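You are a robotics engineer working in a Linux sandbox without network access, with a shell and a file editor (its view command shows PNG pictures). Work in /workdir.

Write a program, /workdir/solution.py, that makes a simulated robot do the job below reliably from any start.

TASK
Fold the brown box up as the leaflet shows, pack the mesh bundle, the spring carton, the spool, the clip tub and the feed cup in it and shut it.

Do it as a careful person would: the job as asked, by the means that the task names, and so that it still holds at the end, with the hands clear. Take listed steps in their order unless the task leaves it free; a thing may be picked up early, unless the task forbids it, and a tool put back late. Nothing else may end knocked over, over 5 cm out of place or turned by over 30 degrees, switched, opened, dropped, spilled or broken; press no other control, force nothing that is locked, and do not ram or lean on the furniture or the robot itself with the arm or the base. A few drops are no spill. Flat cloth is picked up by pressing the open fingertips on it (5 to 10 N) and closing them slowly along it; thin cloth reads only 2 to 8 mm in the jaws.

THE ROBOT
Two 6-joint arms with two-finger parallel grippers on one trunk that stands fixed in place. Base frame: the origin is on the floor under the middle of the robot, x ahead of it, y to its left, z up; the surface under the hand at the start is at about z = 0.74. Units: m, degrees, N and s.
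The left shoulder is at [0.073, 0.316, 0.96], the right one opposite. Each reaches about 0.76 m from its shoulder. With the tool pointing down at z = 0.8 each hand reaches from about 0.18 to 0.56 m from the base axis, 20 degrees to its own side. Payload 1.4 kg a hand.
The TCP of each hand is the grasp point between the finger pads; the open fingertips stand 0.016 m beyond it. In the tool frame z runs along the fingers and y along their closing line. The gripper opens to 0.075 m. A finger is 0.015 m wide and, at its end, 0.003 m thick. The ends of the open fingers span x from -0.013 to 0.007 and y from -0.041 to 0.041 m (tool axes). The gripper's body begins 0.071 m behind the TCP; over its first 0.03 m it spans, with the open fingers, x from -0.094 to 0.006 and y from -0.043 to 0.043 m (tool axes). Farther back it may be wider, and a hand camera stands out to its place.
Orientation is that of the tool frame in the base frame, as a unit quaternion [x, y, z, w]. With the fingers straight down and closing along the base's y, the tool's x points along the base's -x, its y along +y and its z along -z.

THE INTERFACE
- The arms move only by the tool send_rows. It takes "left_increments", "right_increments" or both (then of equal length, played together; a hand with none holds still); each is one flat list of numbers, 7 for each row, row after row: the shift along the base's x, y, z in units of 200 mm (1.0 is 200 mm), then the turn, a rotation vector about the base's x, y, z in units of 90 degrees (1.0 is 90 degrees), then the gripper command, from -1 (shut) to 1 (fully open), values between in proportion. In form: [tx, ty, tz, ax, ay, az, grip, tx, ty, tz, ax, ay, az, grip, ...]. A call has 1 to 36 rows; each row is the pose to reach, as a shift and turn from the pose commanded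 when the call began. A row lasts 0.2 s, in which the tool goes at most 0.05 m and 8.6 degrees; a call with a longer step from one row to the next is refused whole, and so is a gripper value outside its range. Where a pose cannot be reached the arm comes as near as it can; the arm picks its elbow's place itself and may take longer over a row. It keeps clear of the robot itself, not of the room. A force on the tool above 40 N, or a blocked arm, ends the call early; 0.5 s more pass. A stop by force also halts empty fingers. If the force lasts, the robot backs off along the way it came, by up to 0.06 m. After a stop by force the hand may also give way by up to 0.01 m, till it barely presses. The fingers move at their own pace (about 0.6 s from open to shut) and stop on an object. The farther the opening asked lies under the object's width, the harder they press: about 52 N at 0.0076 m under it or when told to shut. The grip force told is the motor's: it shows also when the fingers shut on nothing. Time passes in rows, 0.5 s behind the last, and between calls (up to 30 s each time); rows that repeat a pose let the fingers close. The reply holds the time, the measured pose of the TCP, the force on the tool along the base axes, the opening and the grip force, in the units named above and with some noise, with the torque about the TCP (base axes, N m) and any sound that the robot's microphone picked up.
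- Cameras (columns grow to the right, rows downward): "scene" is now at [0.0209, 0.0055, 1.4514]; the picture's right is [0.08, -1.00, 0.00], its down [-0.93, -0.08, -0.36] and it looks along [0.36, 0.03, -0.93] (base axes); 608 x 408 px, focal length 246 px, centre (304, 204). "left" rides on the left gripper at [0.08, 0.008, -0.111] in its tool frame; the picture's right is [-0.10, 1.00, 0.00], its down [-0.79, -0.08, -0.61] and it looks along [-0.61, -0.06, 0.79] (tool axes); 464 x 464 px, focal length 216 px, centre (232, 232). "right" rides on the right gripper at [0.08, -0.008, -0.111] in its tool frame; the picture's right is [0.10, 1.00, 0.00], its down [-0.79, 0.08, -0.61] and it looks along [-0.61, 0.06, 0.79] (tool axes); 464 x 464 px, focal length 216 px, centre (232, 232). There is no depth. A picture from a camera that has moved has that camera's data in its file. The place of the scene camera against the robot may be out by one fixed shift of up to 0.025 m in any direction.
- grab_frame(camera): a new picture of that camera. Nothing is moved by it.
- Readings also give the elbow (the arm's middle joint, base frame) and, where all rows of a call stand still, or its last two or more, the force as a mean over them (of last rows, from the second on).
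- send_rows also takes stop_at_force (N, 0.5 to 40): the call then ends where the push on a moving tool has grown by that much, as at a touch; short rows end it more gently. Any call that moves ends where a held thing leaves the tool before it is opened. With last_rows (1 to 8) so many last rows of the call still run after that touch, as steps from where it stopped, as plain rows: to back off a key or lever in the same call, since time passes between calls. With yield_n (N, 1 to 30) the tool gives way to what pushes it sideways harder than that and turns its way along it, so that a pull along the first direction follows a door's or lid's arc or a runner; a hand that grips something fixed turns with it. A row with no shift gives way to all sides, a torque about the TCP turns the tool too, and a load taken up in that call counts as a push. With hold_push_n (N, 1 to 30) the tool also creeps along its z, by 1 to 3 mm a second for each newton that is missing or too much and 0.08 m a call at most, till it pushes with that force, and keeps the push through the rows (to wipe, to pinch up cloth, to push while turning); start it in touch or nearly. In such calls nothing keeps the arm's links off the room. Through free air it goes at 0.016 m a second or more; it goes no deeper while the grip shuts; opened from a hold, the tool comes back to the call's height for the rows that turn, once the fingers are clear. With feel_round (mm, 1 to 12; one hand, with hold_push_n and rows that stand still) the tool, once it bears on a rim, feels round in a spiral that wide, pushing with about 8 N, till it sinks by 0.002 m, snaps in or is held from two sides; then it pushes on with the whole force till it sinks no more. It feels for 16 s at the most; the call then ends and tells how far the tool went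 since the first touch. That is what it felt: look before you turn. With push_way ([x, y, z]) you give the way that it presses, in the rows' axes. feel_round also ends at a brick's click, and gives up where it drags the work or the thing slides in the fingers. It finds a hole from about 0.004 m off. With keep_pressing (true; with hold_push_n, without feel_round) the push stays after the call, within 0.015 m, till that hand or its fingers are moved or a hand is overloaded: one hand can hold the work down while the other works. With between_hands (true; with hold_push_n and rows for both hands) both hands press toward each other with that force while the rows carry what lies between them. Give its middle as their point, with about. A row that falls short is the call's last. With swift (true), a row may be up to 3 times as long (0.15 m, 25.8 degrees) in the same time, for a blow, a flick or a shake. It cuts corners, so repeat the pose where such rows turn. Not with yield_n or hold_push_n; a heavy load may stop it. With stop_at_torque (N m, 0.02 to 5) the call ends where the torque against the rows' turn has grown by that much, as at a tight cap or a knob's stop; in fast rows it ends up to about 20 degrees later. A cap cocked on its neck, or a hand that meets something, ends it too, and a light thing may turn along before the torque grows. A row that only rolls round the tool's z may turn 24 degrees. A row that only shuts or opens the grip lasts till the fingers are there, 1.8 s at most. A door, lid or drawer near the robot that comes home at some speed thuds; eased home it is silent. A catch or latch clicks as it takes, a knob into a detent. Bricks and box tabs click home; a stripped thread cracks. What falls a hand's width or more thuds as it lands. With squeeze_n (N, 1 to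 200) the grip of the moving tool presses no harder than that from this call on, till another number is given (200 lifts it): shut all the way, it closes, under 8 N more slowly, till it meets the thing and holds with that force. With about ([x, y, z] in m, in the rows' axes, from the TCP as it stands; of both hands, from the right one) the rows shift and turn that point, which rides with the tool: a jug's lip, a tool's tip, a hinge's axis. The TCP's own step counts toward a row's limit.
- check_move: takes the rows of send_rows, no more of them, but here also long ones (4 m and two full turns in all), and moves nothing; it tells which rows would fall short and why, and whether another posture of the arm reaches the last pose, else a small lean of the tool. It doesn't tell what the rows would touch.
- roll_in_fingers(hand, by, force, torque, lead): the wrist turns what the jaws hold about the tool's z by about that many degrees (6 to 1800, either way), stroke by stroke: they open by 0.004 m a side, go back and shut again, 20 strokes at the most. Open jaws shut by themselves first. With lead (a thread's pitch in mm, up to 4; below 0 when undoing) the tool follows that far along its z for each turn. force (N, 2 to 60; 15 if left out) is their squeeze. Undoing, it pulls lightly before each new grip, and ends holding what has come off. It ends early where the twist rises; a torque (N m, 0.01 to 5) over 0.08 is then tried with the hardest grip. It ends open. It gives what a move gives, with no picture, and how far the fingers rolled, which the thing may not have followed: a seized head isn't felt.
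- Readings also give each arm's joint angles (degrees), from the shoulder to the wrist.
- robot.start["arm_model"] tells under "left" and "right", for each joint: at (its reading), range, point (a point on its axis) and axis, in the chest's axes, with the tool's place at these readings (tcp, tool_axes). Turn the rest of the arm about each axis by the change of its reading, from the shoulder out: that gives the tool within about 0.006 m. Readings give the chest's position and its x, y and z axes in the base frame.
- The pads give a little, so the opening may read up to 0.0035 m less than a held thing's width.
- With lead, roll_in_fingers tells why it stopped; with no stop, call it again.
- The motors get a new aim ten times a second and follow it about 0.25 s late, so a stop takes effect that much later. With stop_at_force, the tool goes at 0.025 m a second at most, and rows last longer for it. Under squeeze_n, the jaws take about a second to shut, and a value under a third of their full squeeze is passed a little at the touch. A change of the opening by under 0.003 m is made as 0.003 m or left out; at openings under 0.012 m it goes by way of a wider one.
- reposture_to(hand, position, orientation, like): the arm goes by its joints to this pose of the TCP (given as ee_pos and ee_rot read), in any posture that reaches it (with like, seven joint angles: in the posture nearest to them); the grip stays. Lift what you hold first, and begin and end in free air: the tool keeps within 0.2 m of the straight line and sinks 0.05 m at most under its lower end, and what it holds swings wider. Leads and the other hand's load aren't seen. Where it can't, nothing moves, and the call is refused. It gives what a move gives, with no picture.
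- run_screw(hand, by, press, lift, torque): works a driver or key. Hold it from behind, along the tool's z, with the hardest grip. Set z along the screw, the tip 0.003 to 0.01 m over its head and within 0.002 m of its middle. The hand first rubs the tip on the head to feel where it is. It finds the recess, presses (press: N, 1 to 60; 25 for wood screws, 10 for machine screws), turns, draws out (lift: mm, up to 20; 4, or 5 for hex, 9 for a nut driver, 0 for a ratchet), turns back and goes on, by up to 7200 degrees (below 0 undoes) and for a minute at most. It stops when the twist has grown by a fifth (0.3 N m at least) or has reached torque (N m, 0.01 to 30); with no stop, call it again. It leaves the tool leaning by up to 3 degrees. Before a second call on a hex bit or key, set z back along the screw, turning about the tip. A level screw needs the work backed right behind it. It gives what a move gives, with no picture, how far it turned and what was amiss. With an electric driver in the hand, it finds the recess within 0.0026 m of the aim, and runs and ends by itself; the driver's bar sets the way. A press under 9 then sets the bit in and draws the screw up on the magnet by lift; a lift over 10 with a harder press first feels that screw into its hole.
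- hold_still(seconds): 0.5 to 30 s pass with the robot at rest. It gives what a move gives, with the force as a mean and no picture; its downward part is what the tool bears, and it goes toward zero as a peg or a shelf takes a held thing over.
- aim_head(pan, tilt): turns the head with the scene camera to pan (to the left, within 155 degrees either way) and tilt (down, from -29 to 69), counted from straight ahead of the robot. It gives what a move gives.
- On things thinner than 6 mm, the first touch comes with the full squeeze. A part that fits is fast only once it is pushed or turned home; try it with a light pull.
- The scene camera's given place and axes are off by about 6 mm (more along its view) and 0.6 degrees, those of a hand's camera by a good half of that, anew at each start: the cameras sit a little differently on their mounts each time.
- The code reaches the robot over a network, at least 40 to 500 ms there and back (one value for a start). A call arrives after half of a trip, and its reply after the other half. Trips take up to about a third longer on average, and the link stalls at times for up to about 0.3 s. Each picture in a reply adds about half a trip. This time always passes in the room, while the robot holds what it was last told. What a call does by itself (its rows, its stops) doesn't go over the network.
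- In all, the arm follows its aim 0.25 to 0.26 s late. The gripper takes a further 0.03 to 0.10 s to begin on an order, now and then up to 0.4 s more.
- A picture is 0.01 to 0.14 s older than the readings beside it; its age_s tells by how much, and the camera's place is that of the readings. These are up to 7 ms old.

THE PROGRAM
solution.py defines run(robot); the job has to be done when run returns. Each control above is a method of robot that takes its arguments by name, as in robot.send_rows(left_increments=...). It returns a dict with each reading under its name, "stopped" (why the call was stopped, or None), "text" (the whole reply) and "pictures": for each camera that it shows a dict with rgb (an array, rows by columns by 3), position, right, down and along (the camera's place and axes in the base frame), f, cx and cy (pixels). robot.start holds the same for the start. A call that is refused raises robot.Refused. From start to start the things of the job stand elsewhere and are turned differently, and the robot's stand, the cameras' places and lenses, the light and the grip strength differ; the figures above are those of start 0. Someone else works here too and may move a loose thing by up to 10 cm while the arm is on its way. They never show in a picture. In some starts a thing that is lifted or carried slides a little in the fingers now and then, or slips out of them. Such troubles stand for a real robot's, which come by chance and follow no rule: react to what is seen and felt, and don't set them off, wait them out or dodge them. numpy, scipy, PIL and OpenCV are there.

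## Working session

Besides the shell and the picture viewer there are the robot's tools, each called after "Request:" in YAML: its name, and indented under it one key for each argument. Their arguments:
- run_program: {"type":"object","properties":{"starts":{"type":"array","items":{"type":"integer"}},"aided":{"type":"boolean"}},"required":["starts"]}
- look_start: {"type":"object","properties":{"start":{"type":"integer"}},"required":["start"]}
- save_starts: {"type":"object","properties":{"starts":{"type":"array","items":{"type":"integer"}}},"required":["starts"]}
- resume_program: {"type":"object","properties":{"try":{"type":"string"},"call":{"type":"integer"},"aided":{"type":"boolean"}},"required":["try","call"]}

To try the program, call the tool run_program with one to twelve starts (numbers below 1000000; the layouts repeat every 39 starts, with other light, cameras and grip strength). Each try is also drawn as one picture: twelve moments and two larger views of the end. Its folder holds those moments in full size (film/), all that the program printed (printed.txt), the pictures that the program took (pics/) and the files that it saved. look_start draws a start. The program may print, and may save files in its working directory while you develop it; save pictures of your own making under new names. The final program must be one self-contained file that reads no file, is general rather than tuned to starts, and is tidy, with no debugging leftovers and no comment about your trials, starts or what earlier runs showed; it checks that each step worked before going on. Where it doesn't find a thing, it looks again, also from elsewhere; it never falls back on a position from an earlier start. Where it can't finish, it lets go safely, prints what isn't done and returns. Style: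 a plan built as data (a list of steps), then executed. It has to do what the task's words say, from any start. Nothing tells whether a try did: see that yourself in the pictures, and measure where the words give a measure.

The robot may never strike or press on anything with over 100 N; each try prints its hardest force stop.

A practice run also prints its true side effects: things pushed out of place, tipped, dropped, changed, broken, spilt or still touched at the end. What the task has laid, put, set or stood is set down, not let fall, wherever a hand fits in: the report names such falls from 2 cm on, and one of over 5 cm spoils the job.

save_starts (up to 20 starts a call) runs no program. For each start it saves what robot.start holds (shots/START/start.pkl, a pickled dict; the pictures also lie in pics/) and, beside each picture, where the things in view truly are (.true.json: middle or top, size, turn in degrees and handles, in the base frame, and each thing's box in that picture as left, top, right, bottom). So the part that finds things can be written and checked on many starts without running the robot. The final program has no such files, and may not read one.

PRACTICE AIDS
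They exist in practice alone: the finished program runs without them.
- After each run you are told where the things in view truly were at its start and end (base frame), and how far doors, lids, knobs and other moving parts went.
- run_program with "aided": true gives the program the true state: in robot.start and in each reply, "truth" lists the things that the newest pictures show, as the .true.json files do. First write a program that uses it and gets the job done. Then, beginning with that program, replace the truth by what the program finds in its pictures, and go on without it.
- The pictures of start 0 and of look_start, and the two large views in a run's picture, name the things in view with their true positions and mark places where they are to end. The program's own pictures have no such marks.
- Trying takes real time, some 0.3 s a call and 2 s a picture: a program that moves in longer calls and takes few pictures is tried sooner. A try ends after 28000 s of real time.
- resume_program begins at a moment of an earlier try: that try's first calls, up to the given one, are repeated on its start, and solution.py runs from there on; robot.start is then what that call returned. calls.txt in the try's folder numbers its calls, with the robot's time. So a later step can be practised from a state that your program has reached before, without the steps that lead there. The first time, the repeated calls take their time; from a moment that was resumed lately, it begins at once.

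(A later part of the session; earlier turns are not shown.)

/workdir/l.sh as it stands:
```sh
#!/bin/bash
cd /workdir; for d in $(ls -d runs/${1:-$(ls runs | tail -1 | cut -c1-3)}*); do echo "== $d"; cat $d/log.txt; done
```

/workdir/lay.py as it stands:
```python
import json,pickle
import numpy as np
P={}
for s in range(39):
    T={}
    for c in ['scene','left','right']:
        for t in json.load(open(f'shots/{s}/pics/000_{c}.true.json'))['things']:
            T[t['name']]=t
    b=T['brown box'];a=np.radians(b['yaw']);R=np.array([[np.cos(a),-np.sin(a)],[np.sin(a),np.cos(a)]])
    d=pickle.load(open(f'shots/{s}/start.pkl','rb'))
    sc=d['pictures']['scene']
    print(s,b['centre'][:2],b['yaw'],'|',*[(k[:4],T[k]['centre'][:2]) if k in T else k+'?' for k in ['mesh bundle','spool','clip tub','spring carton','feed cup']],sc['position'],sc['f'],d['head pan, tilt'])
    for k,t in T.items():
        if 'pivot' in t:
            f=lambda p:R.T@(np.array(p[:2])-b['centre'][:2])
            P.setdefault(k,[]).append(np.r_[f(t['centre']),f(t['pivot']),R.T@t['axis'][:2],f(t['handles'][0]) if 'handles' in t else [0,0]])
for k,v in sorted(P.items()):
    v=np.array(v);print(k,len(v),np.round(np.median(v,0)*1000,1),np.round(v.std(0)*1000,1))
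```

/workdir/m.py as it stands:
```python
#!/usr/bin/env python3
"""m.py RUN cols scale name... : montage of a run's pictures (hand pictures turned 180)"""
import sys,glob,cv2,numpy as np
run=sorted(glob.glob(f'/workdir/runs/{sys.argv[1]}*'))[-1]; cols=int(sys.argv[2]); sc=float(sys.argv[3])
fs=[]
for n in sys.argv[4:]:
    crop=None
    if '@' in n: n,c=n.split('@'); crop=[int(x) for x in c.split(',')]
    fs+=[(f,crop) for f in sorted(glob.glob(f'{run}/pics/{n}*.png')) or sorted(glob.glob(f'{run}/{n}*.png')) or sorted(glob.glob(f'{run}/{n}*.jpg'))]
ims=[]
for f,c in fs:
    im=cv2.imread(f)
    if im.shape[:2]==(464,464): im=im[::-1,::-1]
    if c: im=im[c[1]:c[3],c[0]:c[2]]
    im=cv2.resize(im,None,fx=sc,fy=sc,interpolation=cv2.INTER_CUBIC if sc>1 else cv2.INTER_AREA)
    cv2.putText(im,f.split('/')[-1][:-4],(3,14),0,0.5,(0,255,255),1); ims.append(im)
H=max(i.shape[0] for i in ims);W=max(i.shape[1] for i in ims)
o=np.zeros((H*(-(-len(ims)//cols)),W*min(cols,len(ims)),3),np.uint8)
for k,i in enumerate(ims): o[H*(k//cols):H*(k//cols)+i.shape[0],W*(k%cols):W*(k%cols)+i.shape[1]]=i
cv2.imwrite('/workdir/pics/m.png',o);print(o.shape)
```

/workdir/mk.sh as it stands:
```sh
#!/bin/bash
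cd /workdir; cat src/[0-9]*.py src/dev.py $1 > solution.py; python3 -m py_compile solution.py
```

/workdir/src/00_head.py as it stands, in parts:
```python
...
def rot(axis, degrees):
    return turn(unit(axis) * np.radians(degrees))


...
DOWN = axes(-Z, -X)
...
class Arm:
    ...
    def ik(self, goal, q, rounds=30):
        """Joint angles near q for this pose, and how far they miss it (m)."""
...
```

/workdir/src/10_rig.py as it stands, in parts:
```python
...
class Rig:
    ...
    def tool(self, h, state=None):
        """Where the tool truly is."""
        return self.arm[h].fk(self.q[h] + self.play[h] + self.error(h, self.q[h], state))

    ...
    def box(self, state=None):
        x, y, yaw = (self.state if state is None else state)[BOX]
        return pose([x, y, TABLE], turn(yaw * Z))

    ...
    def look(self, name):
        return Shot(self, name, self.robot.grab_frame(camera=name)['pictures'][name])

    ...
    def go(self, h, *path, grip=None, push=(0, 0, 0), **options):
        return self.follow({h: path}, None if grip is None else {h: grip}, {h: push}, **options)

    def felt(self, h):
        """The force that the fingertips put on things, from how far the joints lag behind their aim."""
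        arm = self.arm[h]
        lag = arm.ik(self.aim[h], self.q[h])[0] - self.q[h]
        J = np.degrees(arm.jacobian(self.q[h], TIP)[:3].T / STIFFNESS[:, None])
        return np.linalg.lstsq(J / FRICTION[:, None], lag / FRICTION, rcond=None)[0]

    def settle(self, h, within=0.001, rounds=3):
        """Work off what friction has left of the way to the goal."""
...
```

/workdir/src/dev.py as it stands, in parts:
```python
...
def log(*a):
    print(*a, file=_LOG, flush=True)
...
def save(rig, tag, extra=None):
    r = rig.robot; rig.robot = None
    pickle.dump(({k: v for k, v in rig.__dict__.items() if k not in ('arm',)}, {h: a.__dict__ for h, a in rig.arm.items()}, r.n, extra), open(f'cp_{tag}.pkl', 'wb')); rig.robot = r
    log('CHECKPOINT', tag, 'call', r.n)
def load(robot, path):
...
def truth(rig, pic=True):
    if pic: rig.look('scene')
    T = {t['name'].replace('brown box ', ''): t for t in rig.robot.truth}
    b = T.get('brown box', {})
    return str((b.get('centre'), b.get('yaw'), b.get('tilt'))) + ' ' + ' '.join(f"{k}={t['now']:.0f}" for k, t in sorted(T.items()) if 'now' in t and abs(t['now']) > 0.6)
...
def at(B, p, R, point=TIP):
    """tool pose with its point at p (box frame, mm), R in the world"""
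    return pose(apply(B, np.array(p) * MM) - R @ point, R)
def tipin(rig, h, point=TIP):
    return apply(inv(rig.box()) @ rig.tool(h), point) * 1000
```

View /workdir/start0/pics/000_scene.png

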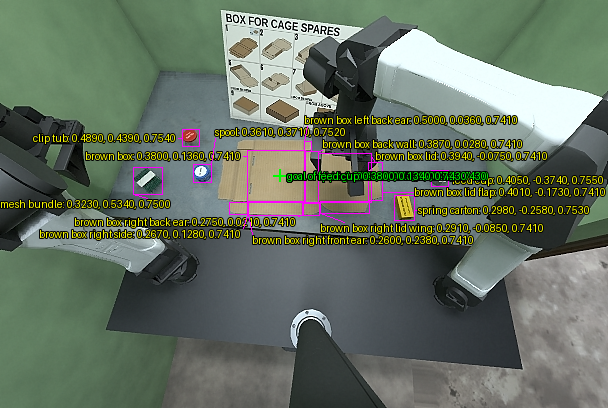

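```bash
cd /workdir; cat e.py; ./l.sh; python3 lay.py; ls runs; ls pics | head -50; cat shots/25/pics/*scene*.true.json | head -c 5000
```

```text
def run(robot):
    rig = load(robot,'006*/cp_cal.pkl'); B=rig.box(); b=B[:3,:3]
    Rr=rot(X,25)@rot(Z,20)@DOWN
    rig.go('right',at(B,(20,50,60),Rr),at(B,(20,50,8),Rr),grip=0);rig.settle('right')
    rig.go('right',at(B,(20,50,1),Rr),step=.005); rig.go('right',rig.tool('right'),push=-12*Z); log(tipin(rig,'right'),rig.felt('right'),truth(rig))
    for tilt,g in ((10,.04),(25,.04),(45,.04),(12,0)):
        log('tilt',tilt,g)
        Rl=rot(Z,2)@rot(X,-tilt)@DOWN; pt=np.array([.002,g/2,.0155])
        rig.go('left',at(B,(0,-186,40),Rl,pt),at(B,(0,-186,6),Rl,pt),grip=g);rig.settle('left')
        def st(p,F=(0,0,0),pic=False):
            rig.go('left',at(B,p,Rl,pt),push=b@F,step=.003); log(p,F,tipin(rig,'left',pt),b.T@rig.felt('left'),truth(rig,pic))
            if pic: rig.look('left')
        st((0,-183,-1),(0,0,-3))
        st((0,-176,-1),(0,3,-3)); st((0,-176,-1),(0,5,-2),1); st((0,-176,2),(0,4,0)); st((0,-176,6),(0,4,1),1); st((0,-174,15),(0,3,1),1)
        if 'wall' in truth(rig,0):
            st((0,-160,25)); st((0,-140,30)); st((0,-120,30),pic=1); st((0,-100,30)); st((0,-90,30),pic=1)
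            st((0,-190,30),pic=1); break
        st((0,-190,20))
== runs/012_start25
[19.2 50.  -0.4] [  0.    0.5 -11.6] ([0.378, 0.141, 0.741], -178.0, 0) 
tilt 10 0.04
(0, -183, -1) (0, 0, -3) [  -0.2 -185.3   -0.2] [ 0.7  1.2 -7.2] ([0.378, 0.141, 0.741], -178.0, 0) 
(0, -176, -1) (0, 3, -3) [   0.2 -183.9   -0.3] [ 0.5  5.2 -7.8] ([0.378, 0.141, 0.741], -178.0, 0) 
(0, -176, -1) (0, 5, -2) [   0.1 -175.4   -0.1] [ 0.3  5.6 -4.9] ([0.378, 0.141, 0.741], -178.0, 0) 
(0, -176, 2) (0, 4, 0) [   0.5 -175.3    0.1] [0.1 3.9 1.3] ([0.378, 0.141, 0.741], -178.0, 0) 
(0, -176, 6) (0, 4, 1) [   1.1 -175.1    4.6] [-0.1  3.7  3.5] ([0.378, 0.141, 0.741], -178.0, 0) front wall=2
(0, -174, 15) (0, 3, 1) [   0.7 -174.3   14.7] [-0.3  2.9  2.8] ([0.378, 0.141, 0.741], -178.0, 0) front wall=6 inner wall=3 wall top=3
(0, -160, 25) (0, 0, 0) [  -0.  -162.6   24.8] [-0.4  0.4  2.6] ([0.378, 0.141, 0.741], -178.0, 0) inner wall=1
(0, -140, 30) (0, 0, 0) [  -0.6 -143.1   29.7] [-0.2  0.4  2.5] ([0.378, 0.141, 0.741], -178.0, 0) inner wall=1
(0, -120, 30) (0, 0, 0) [  -2.5 -122.9   32. ] [-0.4  0.8 -0.1] ([0.378, 0.141, 0.741], -178.0, 0) inner wall=1
(0, -100, 30) (0, 0, 0) [  -2.6 -103.6   32.9] [-0.1  1.1 -2.2] ([0.378, 0.141, 0.741], -178.0, 0) inner wall=1
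(0, -90, 30) (0, 0, 0) [ -2.5 -91.2  30.9] [ 0.   0.6 -0.9] ([0.378, 0.141, 0.741], -178.0, 0) inner wall=1
(0, -190, 30) (0, 0, 0) [  -2.  -191.7   31.6] [ 0.1 -0.   0.5] ([0.378, 0.141, 0.741], -178.0, 0) inner wall=1
0 [0.38, 0.136] -176.0 | ('mesh', [0.323, 0.534]) ('spoo', [0.361, 0.371]) ('clip', [0.489, 0.439]) ('spri', [0.298, -0.258]) ('feed', [0.405, -0.374]) [0.0209 0.0055 1.4514] 245.6 [4.7, 68.8]
1 [0.415, 0.15] 178.0 | ('mesh', [0.348, 0.585]) ('spoo', [0.384, 0.412]) ('clip', [0.543, 0.544]) ('spri', [0.326, -0.288]) ('feed', [0.507, -0.275]) [0.0309 0.0228 1.4611] 278.9 [16.5, 61.2]
2 [0.376, 0.065] 159.0 | ('mesh', [0.334, 0.344]) ('spoo', [0.509, 0.331]) ('clip', [0.543, 0.184]) ('spri', [0.305, -0.32]) ('feed', [0.504, -0.233]) [ 0.0376 -0.0085  1.4646] 271.2 [-5.8, 58.8]
3 [0.312, -0.078] 159.0 | ('mesh', [0.281, 0.224]) ('spoo', [0.555, 0.329]) ('clip', [0.38, 0.2]) ('spri', [0.246, -0.516]) ('feed', [0.443, -0.47]) [ 0.0318 -0.0174  1.4608] 281.1 [-12.6, 61.5]
4 [0.286, -0.059] -4.0 | ('mesh', [0.301, 0.34]) ('spoo', [0.393, 0.386]) ('clip', [0.451, 0.272]) ('spri', [0.361, -0.518]) ('feed', [0.415, -0.327]) [ 0.0241 -0.0091  1.4539] 315.5 [-7.4, 66.7]
5 [0.343, -0.027] -162.0 | ('mesh', [0.259, 0.275]) ('spoo', [0.494, 0.319]) ('clip', [0.378, 0.394]) ('spri', [0.457, -0.391]) ('feed', [0.556, -0.404]) [0.0299 0.003  1.4577] 274.9 [2.3, 63.7]
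6 [0.41, -0.126] 6.0 | ('mesh', [0.549, 0.241]) ('spoo', [0.388, 0.398]) ('clip', [0.522, 0.416]) ('spri', [0.318, -0.37]) ('feed', [0.505, -0.459]) [ 0.0386 -0.0083  1.4655] 249.1 [-5.6, 58.2]
7 [0.392, -0.021] -20.0 | ('mesh', [0.294, 0.39]) ('spoo', [0.591, 0.452]) ('clip', [0.619, 0.325]) ('spri', [0.383, -0.302]) ('feed', [0.502, -0.314]) [0.0347 0.0144 1.4628] 241.0 [10.2, 60.1]
8 [0.378, 0.003] 159.0 | ('mesh', [0.244, 0.248]) ('spoo', [0.315, 0.365]) ('clip', [0.412, 0.221]) ('spri', [0.222, -0.375]) ('feed', [0.368, -0.49]) [ 0.0249 -0.0055  1.4541] 296.9 [-4.5, 66.6]
9 [0.394, 0.124] 175.0 | ('mesh', [0.245, 0.384]) ('spoo', [0.331, 0.404]) ('clip', [0.468, 0.414]) ('spri', [0.402, -0.275]) ('feed', [0.52, -0.25]) [0.0296 0.0097 1.4579] 296.6 [7.3, 63.5]
10 [0.516, 0.19] -173.0 | ('mesh', [0.383, 0.436]) ('spoo', [0.578, 0.434]) ('clip', [0.707, 0.422]) ('spri', [0.385, -0.114]) ('feed', [0.667, -0.315]) [0.0403 0.0208 1.4693] 240.1 [13.5, 55.7]
11 [0.377, 0.0] 152.0 | ('mesh', [0.327, 0.333]) ('spoo', [0.519, 0.219]) ('clip', [0.355, 0.229]) ('spri', [0.393, -0.487]) ('feed', [0.314, -0.369]) [ 0.0304 -0.0069  1.4583] 309.9 [-5.1, 63.3]
12 [0.409, -0.05] 160.0 | ('mesh', [0.419, 0.319]) ('spoo', [0.586, 0.231]) ('clip', [0.312, 0.195]) ('spri', [0.455, -0.438]) ('feed', [0.598, -0.355]) [ 0.0351 -0.0083  1.4624] 268.5 [-5.8, 60.3]
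13 [0.392, 0.117] 141.0 | ('mesh', [0.303, 0.477]) ('spoo', [0.524, 0.398]) ('clip', [0.286, 0.368]) ('spri', [0.464, -0.382]) ('feed', [0.462, -0.137]) [0.0306 0.0089 1.4586] 241.4 [6.6, 63.0]
14 [0.508, 0.057] -169.0 | ('mesh', [0.644, 0.272]) ('spoo', [0.781, 0.284]) ('clip', [0.519, 0.432]) ('spri', [0.545, -0.431]) ('feed', [0.347, -0.256]) [0.0432 0.0063 1.4698] 280.6 [4.1, 55.3]
15 [0.357, 0.178] -176.0 | ('mesh', [0.318, 0.503]) ('spoo', [0.33, 0.408]) ('clip', [0.481, 0.421]) ('spri', [0.412, -0.193]) ('feed', [0.549, -0.202]) [0.0305 0.0247 1.4613] 269.4 [17.9, 61.1]
16 [0.482, 0.04] 177.0 | ('mesh', [0.343, 0.293]) ('spoo', [0.656, 0.232]) ('clip', [0.545, 0.306]) ('spri', [0.297, -0.233]) ('feed', [0.437, -0.436]) [ 0.0364 -0.0049  1.4632] 312.4 [-3.4, 59.7]
17 [0.411, 0.209] 173.0 | ('mesh', [0.536, 0.513]) ('spoo', [0.424, 0.462]) ('clip', [0.606, 0.379]) ('spri', [0.249, -0.258]) ('feed', [0.494, -0.153]) [0.027  0.0112 1.4561] 316.1 [8.7, 64.9]
18 [0.345, 0.146] 173.0 | ('mesh', [0.304, 0.519]) ('spoo', [0.598, 0.362]) ('clip', [0.515, 0.502]) ('spri', [0.242, -0.277]) ('feed', [0.455, -0.212]) [0.0315 0.011  1.4596] 249.3 [8.1, 62.3]
19 [0.3, -0.06] 6.0 | ('mesh', [0.364, 0.446]) ('spoo', [0.218, 0.379]) ('clip', [0.364, 0.349]) ('spri', [0.416, -0.499]) ('feed', [0.353, -0.355]) [ 0.0304 -0.0031  1.4581] 230.2 [-2.3, 63.4]
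20 [0.386, 0.228] 160.0 | ('mesh', [0.35, 0.561]) ('spoo', [0.653, 0.352]) ('clip', [0.572, 0.477]) ('spri', [0.327, -0.218]) ('feed', [0.45, -0.284]) [0.0406 0.0152 1.4683] 295.4 [10.0, 56.3]
21 [0.387, 0.024] 147.0 | ('mesh', [0.285, 0.366]) ('spoo', [0.366, 0.384]) ('clip', [0.227, 0.247]) ('spri', [0.523, -0.423]) ('feed', [0.509, -0.256]) [2.9200e-02 1.2000e-03 1.4572e+00] 293.0 [0.9, 64.1]
22 [0.444, -0.019] 178.0 | ('mesh', [0.555, 0.34]) ('spoo', [0.441, 0.271]) ('clip', [0.305, 0.249]) ('spri', [0.335, -0.445]) ('feed', [0.58, -0.356]) [ 0.0344 -0.0198  1.4635] 289.0 [-13.8, 59.6]
23 [0.519, 0.169] -177.0 | ('mesh', [0.486, 0.501]) ('spoo', [0.618, 0.391]) ('clip', [0.344, 0.263]) ('spri', [0.403, -0.191]) ('feed', [0.493, -0.365]) [0.0385 0.0103 1.4657] 254.8 [7.0, 58.1]
24 [0.37, 0.059] 173.0 | ('mesh', [0.256, 0.28]) ('spoo', [0.362, 0.318]) ('clip', [0.488, 0.346]) ('spri', [0.273, -0.363]) ('feed', [0.231, -0.479]) [ 0.027  -0.0156  1.4566] 288.9 [-12.0, 64.5]
25 [0.378, 0.141] -178.0 | ('mesh', [0.301, 0.398]) ('spoo', [0.402, 0.428]) ('clip', [0.54, 0.387]) ('spri', [0.365, -0.343]) ('feed', [0.518, -0.258]) [0.0377 0.0128 1.4652] 232.3 [8.7, 58.4]
26 [0.381, 0.046] 162.0 | ('mesh', [0.524, 0.268]) ('spoo', [0.336, 0.267]) ('clip', [0.463, 0.374]) ('spri', [0.487, -0.35]) ('feed', [0.412, -0.377]) [ 0.0448 -0.0062  1.4716] 296.6 [-3.9, 54.2]
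27 [0.403, 0.093] 173.0 | ('mesh', [0.325, 0.477]) ('spoo', [0.273, 0.314]) ('clip', [0.404, 0.334]) ('spri', [0.251, -0.344]) ('feed', [0.409, -0.277]) [0.0218 0.0181 1.4534] 232.3 [15.0, 67.1]
28 [0.392, -0.004] -169.0 | ('mesh', [0.265, 0.246]) ('spoo', [0.411, 0.269]) ('clip', [0.576, 0.28]) ('spri', [0.348, -0.561]) ('feed', [0.442, -0.534]) [ 0.0235 -0.0219  1.4554] 307.4 [-17.5, 65.5]
29 [0.486, 0.134] 157.0 | ('mesh', [0.631, 0.478]) ('spoo', [0.603, 0.378]) ('clip', [0.469, 0.429]) ('spri', [0.403, -0.292]) ('feed', [0.491, -0.26]) [ 0.0424 -0.0065  1.4691] 241.2 [-4.2, 55.7]
30 [0.418, 0.144] 173.0 | ('mesh', [0.472, 0.41]) ('spoo', [0.563, 0.346]) ('clip', [0.32, 0.338]) ('spri', [0.386, -0.254]) ('feed', [0.369, -0.374]) [0.0393 0.0086 1.4662] 269.8 [5.7, 57.7]
31 [0.458, -0.036] 32.0 | ('mesh', [0.521, 0.417]) ('spoo', [0.729, 0.248]) ('clip', [0.531, 0.292]) ('spri', [0.537, -0.385]) ('feed', [0.389, -0.35]) [4.2500e-02 1.2000e-03 1.4689e+00] 307.5 [0.8, 55.9]
32 [0.41, 0.109] 160.0 | ('mesh', [0.436, 0.439]) ('spoo', [0.284, 0.338]) ('clip', [0.446, 0.323]) ('spri', [0.316, -0.32]) ('feed', [0.555, -0.258]) [0.0339 0.006  1.4612] 306.7 [4.3, 61.2]
33 [0.382, -0.125] -15.0 | ('mesh', [0.455, 0.331]) ('spoo', [0.575, 0.271]) ('clip', [0.262, 0.285]) ('spri', [0.445, -0.358]) ('feed', [0.572, -0.391]) [ 3.2000e-02 -7.0000e-04  1.4594e+00] 232.6 [-0.5, 62.5]
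34 [0.497, 0.038] -173.0 | ('mesh', [0.436, 0.337]) ('spoo', [0.746, 0.282]) ('clip', [0.671, 0.368]) ('spri', [0.37, -0.309]) ('feed', [0.344, -0.145]) [0.0401 0.0134 1.4675] 243.2 [8.8, 56.8]
35 [0.374, 0.038] 144.0 | ('mesh', [0.271, 0.245]) ('spoo', [0.503, 0.409]) ('clip', [0.332, 0.335]) ('spri', [0.276, -0.437]) ('feed', [0.666, -0.367]) [ 0.0345 -0.0032  1.4615] 267.2 [-2.3, 60.9]
36 [0.432, 0.038] 150.0 | ('mesh', [0.665, 0.33]) ('spoo', [0.511, 0.265]) ('clip', [0.417, 0.303]) ('spri', [0.433, -0.476]) ('feed', [0.581, -0.35]) [ 0.0367 -0.0147  1.4646] 240.5 [-10.0, 58.8]
37 [0.469, 0.09] -172.0 | ('mesh', [0.413, 0.403]) spool? ('clip', [0.541, 0.429]) ('spri', [0.593, -0.311]) feed cup? [4.5000e-02 1.0000e-03 1.4717e+00] 226.9 [0.7, 54.2]
38 [0.486, 0.02] 172.0 | ('mesh', [0.481, 0.412]) ('spoo', [0.579, 0.338]) ('clip', [0.397, 0.258]) ('spri', [0.399, -0.344]) ('feed', [0.433, -0.438]) [ 0.0393 -0.0025  1.4659] 261.3 [-1.7, 57.9]
brown box back wall 26 [ 2.000e-01  1.082e+02  1.000e-01  8.670e+01  9.996e+02 -3.000e-01
  0.000e+00  0.000e+00] [0.6 0.3 0.4 0.3 2.2 6.7 0.  0. ]
brown box front wall 35 [-1.000e-01 -1.082e+02 -0.000e+00 -8.670e+01 -9.996e+02  1.000e-01
  0.000e+00  0.000e+00] [0.7 0.4 0.8 0.3 2.3 6.4 0.  0. ]
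brown box inner wall 32 [-1.000e-01 -1.577e+02  5.000e-01 -1.362e+02 -9.996e+02  2.000e-01
  2.000e-01 -1.706e+02] [1.1 0.4 0.9 0.4 2.3 6.5 1.1 0.4]
brown box left back ear 9 [-113.1  107.8 -113.9   83.5  998.5   -2.8 -104.1  126.1] [0.6 0.6 0.4 0.7 2.6 7.  0.7 0.6]
brown box left front ear 17 [ -113.1  -110.5  -113.8   -83.5 -1000.2     1.3  -104.2  -130.8] [0.8 0.8 0.7 0.8 2.6 7.2 1.  0.8]
brown box left lid wing 17 [-1.036e+02  2.143e+02 -8.730e+01  2.115e+02  1.000e-01  9.996e+02
 -1.141e+02  2.240e+02] [0.9 0.6 1.  0.7 5.6 2.5 0.9 0.6]
brown box left side 12 [-1.133e+02 -1.000e-01 -9.160e+01 -1.000e-01  1.900e+00  9.997e+02
  0.000e+00  0.000e+00] [0.4 0.8 0.3 0.5 7.6 2.8 0.  0. ]
brown box lid 27 [-2.000e-01  2.113e+02 -2.000e-01  1.297e+02  9.996e+02  5.000e-01
  0.000e+00  0.000e+00] [1.  0.4 0.6 0.4 2.2 5.4 0.  0. ]
brown box lid flap 23 [-3.0000e-01  3.0990e+02 -6.0000e-01  2.9270e+02  1.0004e+03  5.0000e-01
 -5.0000e-01  3.1980e+02] [1.6 0.4 1.4 0.4 2.4 4.9 1.6 0.4]
brown box right back ear 25 [1.1290e+02 1.0800e+02 1.1380e+02 8.3300e+01 1.0004e+03 1.0000e-01
 1.0890e+02 1.2570e+02] [0.5 0.7 0.4 0.7 2.2 5.4 0.7 0.7]
brown box right front ear 34 [ 113.  -110.1  113.6  -83.1 -999.9    0.   108.8 -131. ] [0.9 0.7 0.6 0.7 2.3 5.7 0.9 0.7]
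brown box right lid wing 22 [ 1.0340e+02  2.1430e+02  8.6900e+01  2.1160e+02  9.0000e-01 -1.0004e+03
  1.1360e+02  2.2370e+02] [0.9 0.7 0.9 0.5 5.7 2.  1.  0.7]
brown box right side 34 [ 1.131e+02  1.000e-01  9.140e+01 -2.000e-01 -2.000e-01 -9.999e+02
  0.000e+00  0.000e+00] [0.4 0.7 0.3 0.7 6.1 2.4 0.  0. ]
brown box wall top 35 [-2.000e-01 -1.331e+02  3.000e-01 -1.296e+02 -9.996e+02  1.000e-01
  0.000e+00  0.000e+00] [0.9 0.4 0.9 0.4 2.3 6.4 0.  0. ]
003_start5
004_start0
004_start1
005_start25
006_start25
007_start25
008_start25
009_start25
010_start25
011_start25
012_start25
m.png
{"time_s": 0.0, "things": [{"name": "brown box", "centre": [0.378, 0.141, 0.741], "size": [0.183, 0.173, 0.003], "yaw": -178.0, "tilt": 0, "foot_top_z": [0.74, 0.743], "box": [247, 198, 306, 250]}, {"name": "mesh bundle", "centre": [0.301, 0.398, 0.75], "size": [0.079, 0.054, 0.021], "yaw": -98.0, "tilt": 0, "foot_top_z": [0.74, 0.761], "box": [184, 221, 212, 242]}, {"name": "brown box inside", "top": [0.379, 0.139, 0.743], "size": [0.156, 0.136], "yaw": -178.0}, {"name": "spring carton", "centre": [0.365, -0.343, 0.753], "size": [0.07, 0.036, 0.026], "yaw": -99.0, "tilt": 0, "foot_top_z": [0.74, 0.766], "box": [409, 234, 435, 252]}, {"name": "spool", "centre": [0.402, 0.428, 0.752], "size": [0.05, 0.05, 0.024], "yaw": 62.0, "tilt": 0, "foot_top_z": [0.74, 0.764], "box": [192, 198, 209, 212]}, {"name": "clip tub", "centre": [0.54, 0.387, 0.754], "size": [0.049, 0.049, 0.029], "yaw": -44.0, "tilt": 0, "foot_top_z": [0.74, 0.769], "box": [220, 169, 228, 182]}, {"name": "feed cup", "centre": [0.518, -0.258, 0.755], "size": [0.042, 0.041, 0.03], "yaw": 28.0, "tilt": 0, "foot_top_z": [0.74, 0.77], "box": [386, 194, 400, 207]}, {"name": "brown box wall top", "centre": [0.375, 0.274, 0.741], "moves":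 "turns", "axis": [1.0, 0.03, 0.0], "pivot": [0.375, 0.271, 0.741], "now": -0.0, "shut_open": [90.0, 0.0], "box": [233, 197, 248, 242]}, {"name": "brown box inner wall", "centre": [0.374, 0.299, 0.741], "handles": [[0.374, 0.312, 0.741]], "moves": "turns", "axis": [1.0, 0.03, 0.0], "pivot": [0.375, 0.277, 0.741], "now": 0.0, "shut_open": [90.0, 0.0], "box": [221, 197, 246, 242]}, {"name": "brown box front wall", "centre": [0.376, 0.249, 0.741], "moves": "turns", "axis": [1.0, 0.03, 0.0], "pivot": [0.376, 0.228, 0.741], "now": -0.0, "shut_open": [90.0, 0.0], "box": [234, 196, 259, 244]}, {"name": "brown box right front ear", "centre": [0.263, 0.248, 0.741], "handles": [[0.266, 0.269, 0.741]], "moves": "turns", "axis": [1.0, 0.03, 0.0], "pivot": [0.263, 0.221, 0.741], "now": -0.0, "shut_open": [90.0, 0.0], "box": [229, 243, 248, 256]}, {"name": "brown box right side", "centre": [0.265, 0.138, 0.741], "moves": "turns", "axis": [-0.03, 1.0, 0.0], "pivot": [0.287, 0.139, 0.741], "now": 0.0, "shut_open": [90.0, 0.0], "box": [245, 244, 298, 263]}, {"name": "brown box left front ear", "centre": [0.488, 0.254, 0.741], "handles": [[0.479, 0.275, 0.741]], "moves": "turns", "axis": [1.0, 0.03, 0.0], "pivot": [0.49, 0.227, 0.741], "now": -0.0, "shut_open": [90.0, 0.0], "box": [246, 188, 262, 197]}, {"name": "brown box left side", "centre": [0.492, 0.144, 0.741], "moves": "turns", "axis": [0.03, -1.0, 0.0], "pivot": [0.47, 0.143, 0.741], "now": 0.0, "shut_open": [90.0, 0.0], "box": [260, 189, 306, 202]}, {"name": "brown box lid flap", "centre": [0.387, -0.169, 0.741], "handles": [[0.387, -0.179, 0.741]], "moves": "turns", "axis": [-1.0, -0.03, 0.0], "pivot": [0.386, -0.152, 0.741], "now": 0.0, "shut_open": [90.0, 0.0], "box": [362, 211, 374, 254]}, {"name": "brown box back wall", "centre":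 [0.381, 0.033, 0.741], "moves": "turns", "axis": [-1.0, -0.03, 0.0], "pivot": [0.381, 0.054, 0.741], "now": -0.0, "shut_open": [90.0, 0.0], "box": [299, 203, 317, 251]}]}
```

```bash
cd /workdir; cat > e.py <<'EOF'
def run(robot):
    rig = load(robot,'006*/cp_cal.pkl'); B=rig.box(); b=B[:3,:3]
    Rr=rot(X,25)@rot(Z,20)@DOWN
    rig.go('right',at(B,(20,50,60),Rr),at(B,(20,50,8),Rr),grip=0);rig.settle('right')
    rig.go('right',at(B,(20,50,1),Rr),step=.005); rig.go('right',rig.tool('right'),push=-12*Z); log(tipin(rig,'right'),rig.felt('right'),truth(rig))
    save(rig,'hold')
    tilt,g=15,.06
    Rl=rot(Z,2)@rot(X,-tilt)@DOWN; pt=np.array([.002,g/2,.0155])
    rig.go('left',at(B,(0,-186,40),Rl,pt),at(B,(0,-186,6),Rl,pt),grip=g);rig.settle('left')
    def st(p,F=(0,0,0),pic=False,R=Rl):
        rig.go('left',at(B,p,R,pt),push=b@F,step=.003); log(np.array(p),F,tipin(rig,'left',pt),b.T@rig.felt('left'),truth(rig,pic))
        if pic: rig.look('left')
    st((0,-183,-1),(0,0,-3))
    st((0,-176,-1),(0,3,-3)); st((0,-176,-1),(0,4,-2),1); st((0,-176,2),(0,4,0)); st((0,-176,6),(0,4,1)); st((0,-174,12),(0,3,1),1)
    for p in ((0,-172,18),(0,-168,24),(0,-162,28),(0,-154,30),(0,-144,30)): st(p,(0,2,0.5),1)
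    for p in ((0,-130,30),(0,-110,30),(0,-90,30)): st(p,(0,0,0),1)
    st((0,-190,30),pic=1)
    for i in range(3):
        rig.robot.hold_still(seconds=10); log(truth(rig))
EOF
./mk.sh e.py
```

```text
(no output)
```

Request:
resume_program:
  try: "006_start25"
  call: 26
  aided: true

```text
start 25: the program ran to its end; ended at 122 s after 54 calls; force stops 0; side effects: spares is still touched; picture: runs/013_start25/film.png
truly, at the start (base frame, m): brown box middle [0.378, 0.141, 0.741], turned -178.0 degrees; mesh bundle middle [0.301, 0.398, 0.75], turned -98.0 degrees; brown box inside top [0.379, 0.139, 0.743], turned -178.0 degrees; spring carton middle [0.365, -0.343, 0.753], turned -99.0 degrees; spool middle [0.402, 0.428, 0.752], turned 62.0 degrees; clip tub middle [0.54, 0.387, 0.754], turned -44.0 degrees; feed cup middle [0.518, -0.258, 0.755], turned 28.0 degrees; brown box wall top middle [0.375, 0.274, 0.741], turned to -0.0 degrees (shut 90.0, open 0.0); brown box inner wall middle [0.374, 0.299, 0.741], turned to 0.0 degrees (shut 90.0, open 0.0); brown box front wall middle [0.376, 0.249, 0.741], turned to -0.0 degrees (shut 90.0, open 0.0); brown box right front ear middle [0.263, 0.248, 0.741], turned to -0.0 degrees (shut 90.0, open 0.0); brown box right side middle [0.265, 0.138, 0.741], turned to 0.0 degrees (shut 90.0, open 0.0); brown box left front ear middle [0.488, 0.254, 0.741], turned to -0.0 degrees (shut 90.0, open 0.0); brown box left side middle [0.492, 0.144, 0.741], turned to 0.0 degrees (shut 90.0, open 0.0); brown box lid flap middle [0.387, -0.169, 0.741], turned to 0.0 degrees (shut 90.0, open 0.0); brown box back wall middle [0.381, 0.033, 0.741], turned to -0.0 degrees (shut 90.0, open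 0.0)
truly, at the end (base frame, m): brown box middle [0.378, 0.141, 0.741], turned -178.0 degrees; mesh bundle middle [0.301, 0.398, 0.75], turned -98.0 degrees; brown box inside top [0.378, 0.139, 0.743], turned -178.0 degrees; spool middle [0.402, 0.428, 0.752], turned 62.0 degrees; clip tub middle [0.54, 0.387, 0.754], turned -44.0 degrees; brown box inner wall middle [0.374, 0.298, 0.742], turned to 0.8 degrees (shut 90.0, open 0.0); brown box back wall middle [0.381, 0.033, 0.741], turned to 0.1 degrees (shut 90.0, open 0.0); brown box wall top middle [0.375, 0.274, 0.742], turned to 0.6 degrees (shut 90.0, open 0.0); brown box front wall middle [0.376, 0.249, 0.742], turned to 0.0 degrees (shut 90.0, open 0.0); brown box right side middle [0.265, 0.138, 0.742], turned to 0.1 degrees (shut 90.0, open 0.0); brown box right back ear middle [0.268, 0.03, 0.742], turned to 0.1 degrees (shut 90.0, open 0.0); brown box left front ear middle [0.488, 0.254, 0.742], turned to -0.0 degrees (shut 90.0, open 0.0); brown box right front ear middle [0.263, 0.248, 0.742], turned to -0.0 degrees (shut 90.0, open 0.0); brown box left side middle [0.492, 0.144, 0.742], turned to 0.0 degrees (shut 90.0, open 0.0); brown box left back ear middle [0.494, 0.036, 0.742], turned to 0.1 degrees (shut 90.0, open 0.0); brown box lid middle [0.384, -0.07, 0.742], turned to -0.0 degrees (shut 90.0, open 0.0)
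truly, parts that move: brown box wall top turns from 90 (shut) to 0 (open) degrees: -0 at the start, -0 to 3.7 on the way, 0.6 at the end; brown box inner wall turns from 90 (shut) to 0 (open) degrees: 0 at the start, 0 to 3 on the way, 0.8 at the end; brown box front wall turns from 90 (shut) to 0 (open) degrees: -0 at the start, -0 to 6.8 on the way, 0 at the end; brown box right front ear turns from 90 (shut) to 0 (open) degrees: -0 at the start, -0 to -0 on the way, -0 at the end; brown box right side turns from 90 (shut) to 0 (open) degrees: 0 at the start, 0 to 0.1 on the way, 0.1 at the end; brown box left front ear turns from 90 (shut) to 0 (open) degrees: -0 at the start, -0 to -0 on the way, -0 at the end; brown box left side turns from 90 (shut) to 0 (open) degrees: 0 at the start, 0 to 0 on the way, 0 at the end; brown box lid flap turns from 90 (shut) to 0 (open) degrees: 0 at the start, 0 to 0 on the way, 0 at the end
```

```bash
cd /workdir; ./l.sh; ./m.py 013 5 0.7 '*left'
```

```text
== runs/013_start25
[19.9 50.4 -0.3] [  0.    0.3 -11.4] ([0.378, 0.141, 0.741], -178.0, 0) 
CHECKPOINT hold call 33
[   0 -183   -1] (0, 0, -3) [  -3.9 -185.1    0.3] [ 0.6  1.8 -6.3] ([0.378, 0.141, 0.741], -178.0, 0) 
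[   0 -176   -1] (0, 3, -3) [  -3.6 -183.6    0.2] [ 0.5  6.1 -8. ] ([0.378, 0.141, 0.741], -178.0, 0) 
[   0 -176   -1] (0, 4, -2) [  -3.  -175.8    0.1] [ 0.3  5.2 -4.3] ([0.378, 0.141, 0.741], -178.0, 0) 
[   0 -176    2] (0, 4, 0) [  -2.1 -175.4    0.3] [0.3 4.3 1. ] ([0.378, 0.141, 0.741], -178.0, 0) 
[   0 -176    6] (0, 4, 1) [  -1.7 -175.4    4.9] [0.2 4.1 2.8] ([0.378, 0.141, 0.741], -178.0, 0) front wall=2 wall top=1
[   0 -174   12] (0, 3, 1) [  -2.2 -174.9   12.2] [0.4 3.5 1.9] ([0.378, 0.141, 0.741], -178.0, 0) front wall=5 inner wall=2 wall top=3
[   0 -172   18] (0, 2, 0.5) [  -2.1 -173.7   16.3] [0.1 2.5 2.6] ([0.378, 0.141, 0.741], -178.0, 0) front wall=7 inner wall=3 wall top=4
[   0 -168   24] (0, 2, 0.5) [   1.1 -159.6   25. ] [-0.6  0.3  2.6] ([0.378, 0.141, 0.741], -178.0, 0) inner wall=1
[   0 -162   28] (0, 2, 0.5) [   0.6 -153.6   28.9] [-0.6  0.4  2. ] ([0.378, 0.141, 0.741], -178.0, 0) inner wall=1
[   0 -154   30] (0, 2, 0.5) [  -0.4 -145.7   31.7] [-0.4  0.5  1.5] ([0.378, 0.141, 0.741], -178.0, 0) inner wall=1
[   0 -144   30] (0, 2, 0.5) [  -1.9 -135.3   32.5] [-0.4  0.8  0.1] ([0.378, 0.141, 0.741], -178.0, 0) inner wall=1
[   0 -130   30] (0, 0, 0) [  -2.2 -126.6   30.9] [-0.  -0.  -0.8] ([0.378, 0.141, 0.741], -178.0, 0) inner wall=1
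[   0 -110   30] (0, 0, 0) [  -0.6 -106.9   31.2] [-0.1  0.1 -1.2] ([0.378, 0.141, 0.741], -178.0, 0) inner wall=1
[  0 -90  30] (0, 0, 0) [ -2.5 -87.7  33.1] [ 0.   0.5 -2.2] ([0.378, 0.141, 0.741], -178.0, 0) inner wall=1
[   0 -190   30] (0, 0, 0) [  -0.2 -187.7   30. ] [ 0.  -0.6  0.7] ([0.378, 0.141, 0.741], -178.0, 0) inner wall=1
([0.378, 0.141, 0.741], -178.0, 0) inner wall=1
([0.378, 0.141, 0.741], -178.0, 0) inner wall=1
([0.378, 0.141, 0.741], -178.0, 0) inner wall=1
(975, 1625, 3)
```

View /workdir/pics/m.png

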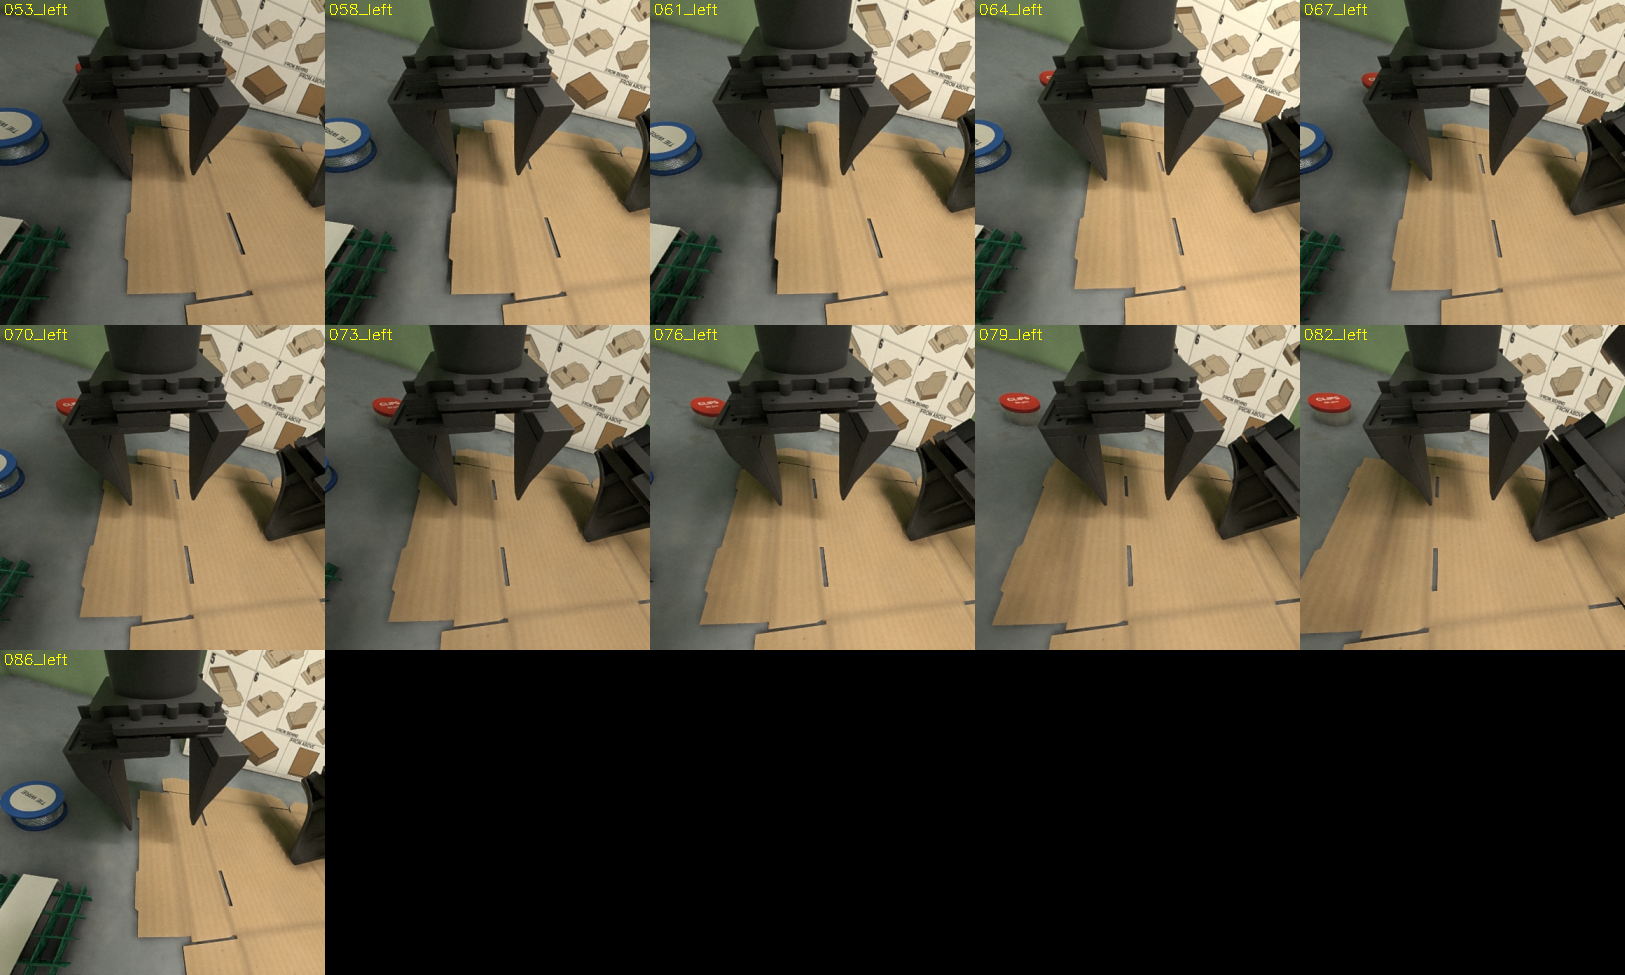

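```bash
cd /workdir; cat > e.py <<'EOF'
def run(robot):
    rig = load(robot,'013*/cp_hold.pkl'); B=rig.box(); b=B[:3,:3]
    rig.go('right',rig.goal['right'],push=-18*Z)
    for tilt,g in ((55,.074),(40,.074),(25,.074)):
        Rl=rot(Z,2)@rot(X,-tilt)@DOWN; pt=np.array([.002,g/2,.0155])
        T=at(B,(0,-186,40),Rl,pt); log('tilt',tilt,rig.arm['left'].ik(T,rig.q['left']))
        rig.go('left',T,at(B,(0,-186,8),Rl,pt),grip=g);rig.settle('left')
        def st(p,F=(0,0,0),pic=False,R=Rl):
            rig.go('left',at(B,p,R,pt),push=b@F,step=.003); log(np.array(p),F,tipin(rig,'left',pt),b.T@rig.felt('left'),truth(rig,pic)[28:])
            if pic: rig.look('left')
        st((0,-183,1),(0,0,-2),1)
        st((0,-176,1),(0,3,-2)); st((0,-176,1),(0,6,-2),1); st((0,-176,3),(0,6,0)); st((0,-176,6),(0,6,1)); st((0,-175,10),(0,6,1),1)
        if 'wall' in truth(rig,0):
            st((0,-174,14),(0,6,1)); st((0,-173,14),(0,8,0),1)
            if tipin(rig,'left',pt)[1]>-168 and 'front wall' in truth(rig,0): save(rig,'under'); return
        st((0,-190,30))
EOF
./mk.sh e.py
```

```text
(no output)
```

Request:
resume_program:
  try: "013_start25"
  call: 33
  aided: true

```text
start 25: the program ran to its end; ended at 102 s after 54 calls; force stops 0; side effects: spares is still touched; picture: runs/014_start25/film.png
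truly, at the start (base frame, m): brown box middle [0.378, 0.141, 0.741], turned -178.0 degrees; mesh bundle middle [0.301, 0.398, 0.75], turned -98.0 degrees; brown box inside top [0.379, 0.139, 0.743], turned -178.0 degrees; spring carton middle [0.365, -0.343, 0.753], turned -99.0 degrees; spool middle [0.402, 0.428, 0.752], turned 62.0 degrees; clip tub middle [0.54, 0.387, 0.754], turned -44.0 degrees; feed cup middle [0.518, -0.258, 0.755], turned 28.0 degrees; brown box wall top middle [0.375, 0.274, 0.741], turned to -0.0 degrees (shut 90.0, open 0.0); brown box inner wall middle [0.374, 0.299, 0.741], turned to 0.0 degrees (shut 90.0, open 0.0); brown box front wall middle [0.376, 0.249, 0.741], turned to -0.0 degrees (shut 90.0, open 0.0); brown box right front ear middle [0.263, 0.248, 0.741], turned to -0.0 degrees (shut 90.0, open 0.0); brown box right side middle [0.265, 0.138, 0.741], turned to 0.0 degrees (shut 90.0, open 0.0); brown box left front ear middle [0.488, 0.254, 0.741], turned to -0.0 degrees (shut 90.0, open 0.0); brown box left side middle [0.492, 0.144, 0.741], turned to 0.0 degrees (shut 90.0, open 0.0); brown box lid flap middle [0.387, -0.169, 0.741], turned to 0.0 degrees (shut 90.0, open 0.0); brown box back wall middle [0.381, 0.033, 0.741], turned to -0.0 degrees (shut 90.0, open 0.0)
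truly, at the end (base frame, m): brown box middle [0.378, 0.14, 0.741], turned -178.0 degrees; mesh bundle middle [0.301, 0.398, 0.75], turned -98.0 degrees; brown box inside top [0.378, 0.139, 0.743], turned -178.0 degrees; spool middle [0.402, 0.428, 0.752], turned 62.0 degrees; clip tub middle [0.54, 0.387, 0.754], turned -44.0 degrees; brown box inner wall middle [0.374, 0.298, 0.742], turned to 1.0 degrees (shut 90.0, open 0.0); brown box back wall middle [0.381, 0.032, 0.741], turned to 0.1 degrees (shut 90.0, open 0.0); brown box wall top middle [0.375, 0.273, 0.742], turned to 0.9 degrees (shut 90.0, open 0.0); brown box front wall middle [0.375, 0.249, 0.742], turned to 0.1 degrees (shut 90.0, open 0.0); brown box right side middle [0.265, 0.137, 0.742], turned to 0.1 degrees (shut 90.0, open 0.0); brown box right back ear middle [0.268, 0.03, 0.742], turned to 0.1 degrees (shut 90.0, open 0.0); brown box left front ear middle [0.488, 0.254, 0.742], turned to -0.0 degrees (shut 90.0, open 0.0); brown box right front ear middle [0.262, 0.248, 0.742], turned to -0.0 degrees (shut 90.0, open 0.0); brown box left side middle [0.492, 0.143, 0.742], turned to 0.1 degrees (shut 90.0, open 0.0); brown box left back ear middle [0.494, 0.036, 0.742], turned to 0.1 degrees (shut 90.0, open 0.0); brown box lid middle [0.384, -0.071, 0.742], turned to -0.1 degrees (shut 90.0, open 0.0)
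truly, parts that move: brown box wall top turns from 90 (shut) to 0 (open) degrees: -0 at the start, -0 to 3.5 on the way, 0.9 at the end; brown box inner wall turns from 90 (shut) to 0 (open) degrees: 0 at the start, -0.1 to 2.9 on the way, 1 at the end; brown box front wall turns from 90 (shut) to 0 (open) degrees: -0 at the start, -0 to 5.2 on the way, 0.1 at the end; brown box right front ear turns from 90 (shut) to 0 (open) degrees: -0 at the start, -0 to -0 on the way, -0 at the end; brown box right side turns from 90 (shut) to 0 (open) degrees: 0 at the start, 0 to 0.1 on the way, 0.1 at the end; brown box left front ear turns from 90 (shut) to 0 (open) degrees: -0 at the start, -0 to -0 on the way, -0 at the end; brown box left side turns from 90 (shut) to 0 (open) degrees: 0 at the start, 0 to 0.1 on the way, 0.1 at the end; brown box lid flap turns from 90 (shut) to 0 (open) degrees: 0 at the start, 0 to 0 on the way, 0 at the end
```

```bash
cd /workdir; ./l.sh; ./m.py 014 4 0.8 '*left'
```

```text
== runs/014_start25
tilt 55 (array([-23.2,  50.1,  90. ,  67.3,  40.2, -34.1]), np.float64(1.2782971426454135e-07))
[   0 -183    1] (0, 0, -2) [  -3.2 -186.1    1.4] [-0.   2.7 -3.4] .0, 0) 
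[   0 -176    1] (0, 3, -2) [  -0.9 -176.1    1.4] [-0.4  3.8 -2.2] .0, 0) 
[   0 -176    1] (0, 6, -2) [  -0.9 -175.8    1.7] [-0.5  6.9 -2.3] .0, 0) 
[   0 -176    3] (0, 6, 0) [  -0.8 -175.6    1.8] [-0.2  6.6  0.2] .0, 0) 
[   0 -176    6] (0, 6, 1) [   7.  -155.3   16. ] [-0.4  0.8  1. ] .0, 0) 
[   0 -175   10] (0, 6, 1) [   7.4 -153.1   21.6] [0.  0.8 0.6] .0, 0) 
[   0 -190   30] (0, 0, 0) [  -0.5 -190.5   29.5] [ 0.  -1.6  1.1] .0, 0) 
tilt 40 (array([-17.7,  40.2,  99. ,  53.5,  51.8, -20.1]), np.float64(4.91778122437086e-07))
[   0 -183    1] (0, 0, -2) [  -5.  -185.4    1.4] [ 0.2  1.9 -3.2] .0, 0) 
[   0 -176    1] (0, 3, -2) [  -1.5 -175.7    1.1] [-0.4  3.9 -2.5] .0, 0) 
[   0 -176    1] (0, 6, -2) [  -1.1 -175.1    1.5] [-0.4  6.6 -2.2] .0, 0) 
[   0 -176    3] (0, 6, 0) [  -1.  -174.5    1.9] [-0.   6.1  0.6] .0, 0) 
[   0 -176    6] (0, 6, 1) [   8.5 -149.4   16.4] [-0.6  0.1  1.1] .0, 0) 
[   0 -175   10] (0, 6, 1) [   9.1 -148.3   19.7] [-0.5  0.2  1. ] .0, 0) 
[   0 -190   30] (0, 0, 0) [  -1.1 -188.2   30.2] [ 0.1 -1.6  1.1] .0, 0) 
tilt 25 (array([-10.9,  34.2, 104.5,  45.5,  65.3,  -9.8]), np.float64(1.4830430767024447e-07))
[   0 -183    1] (0, 0, -2) [  -2.3 -186.6    0.8] [ 0.4  1.7 -4.6] .0, 0) 
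[   0 -176    1] (0, 3, -2) [  -0.8 -175.8    0.3] [ 0.1  3.5 -3.3] .0, 0) 
[   0 -176    1] (0, 6, -2) [  -0.5 -174.6    0.6] [ 0.1  6.3 -3.3] .0, 0) 
[   0 -176    3] (0, 6, 0) [  -0.3 -174.4    1. ] [0.2 5.5 0.6] .0, 0) 
[   0 -176    6] (0, 6, 1) [  -0.1 -174.     5.3] [0.3 5.5 1.7] 0, 0) front wall=2 wall top=1
[   0 -175   10] (0, 6, 1) [  -0.6 -173.9    9.2] [0.4 5.5 1.7] 0, 0) front wall=4 inner wall=1 wall top=2
[   0 -174   14] (0, 6, 1) [  -0.1 -173.1   13.4] [0.1 5.8 1.2] 0, 0) front wall=5 inner wall=2 wall top=3
[   0 -173   14] (0, 8, 0) [  -0.  -172.5   14.1] [ 0.1  8.2 -0.7] 0, 0) front wall=5 inner wall=3 wall top=4
[   0 -190   30] (0, 0, 0) [  -0.  -190.    29.5] [ 0.  -1.4  1.9] 0, 0) inner wall=1 wall top=1
(1113, 1484, 3)
```

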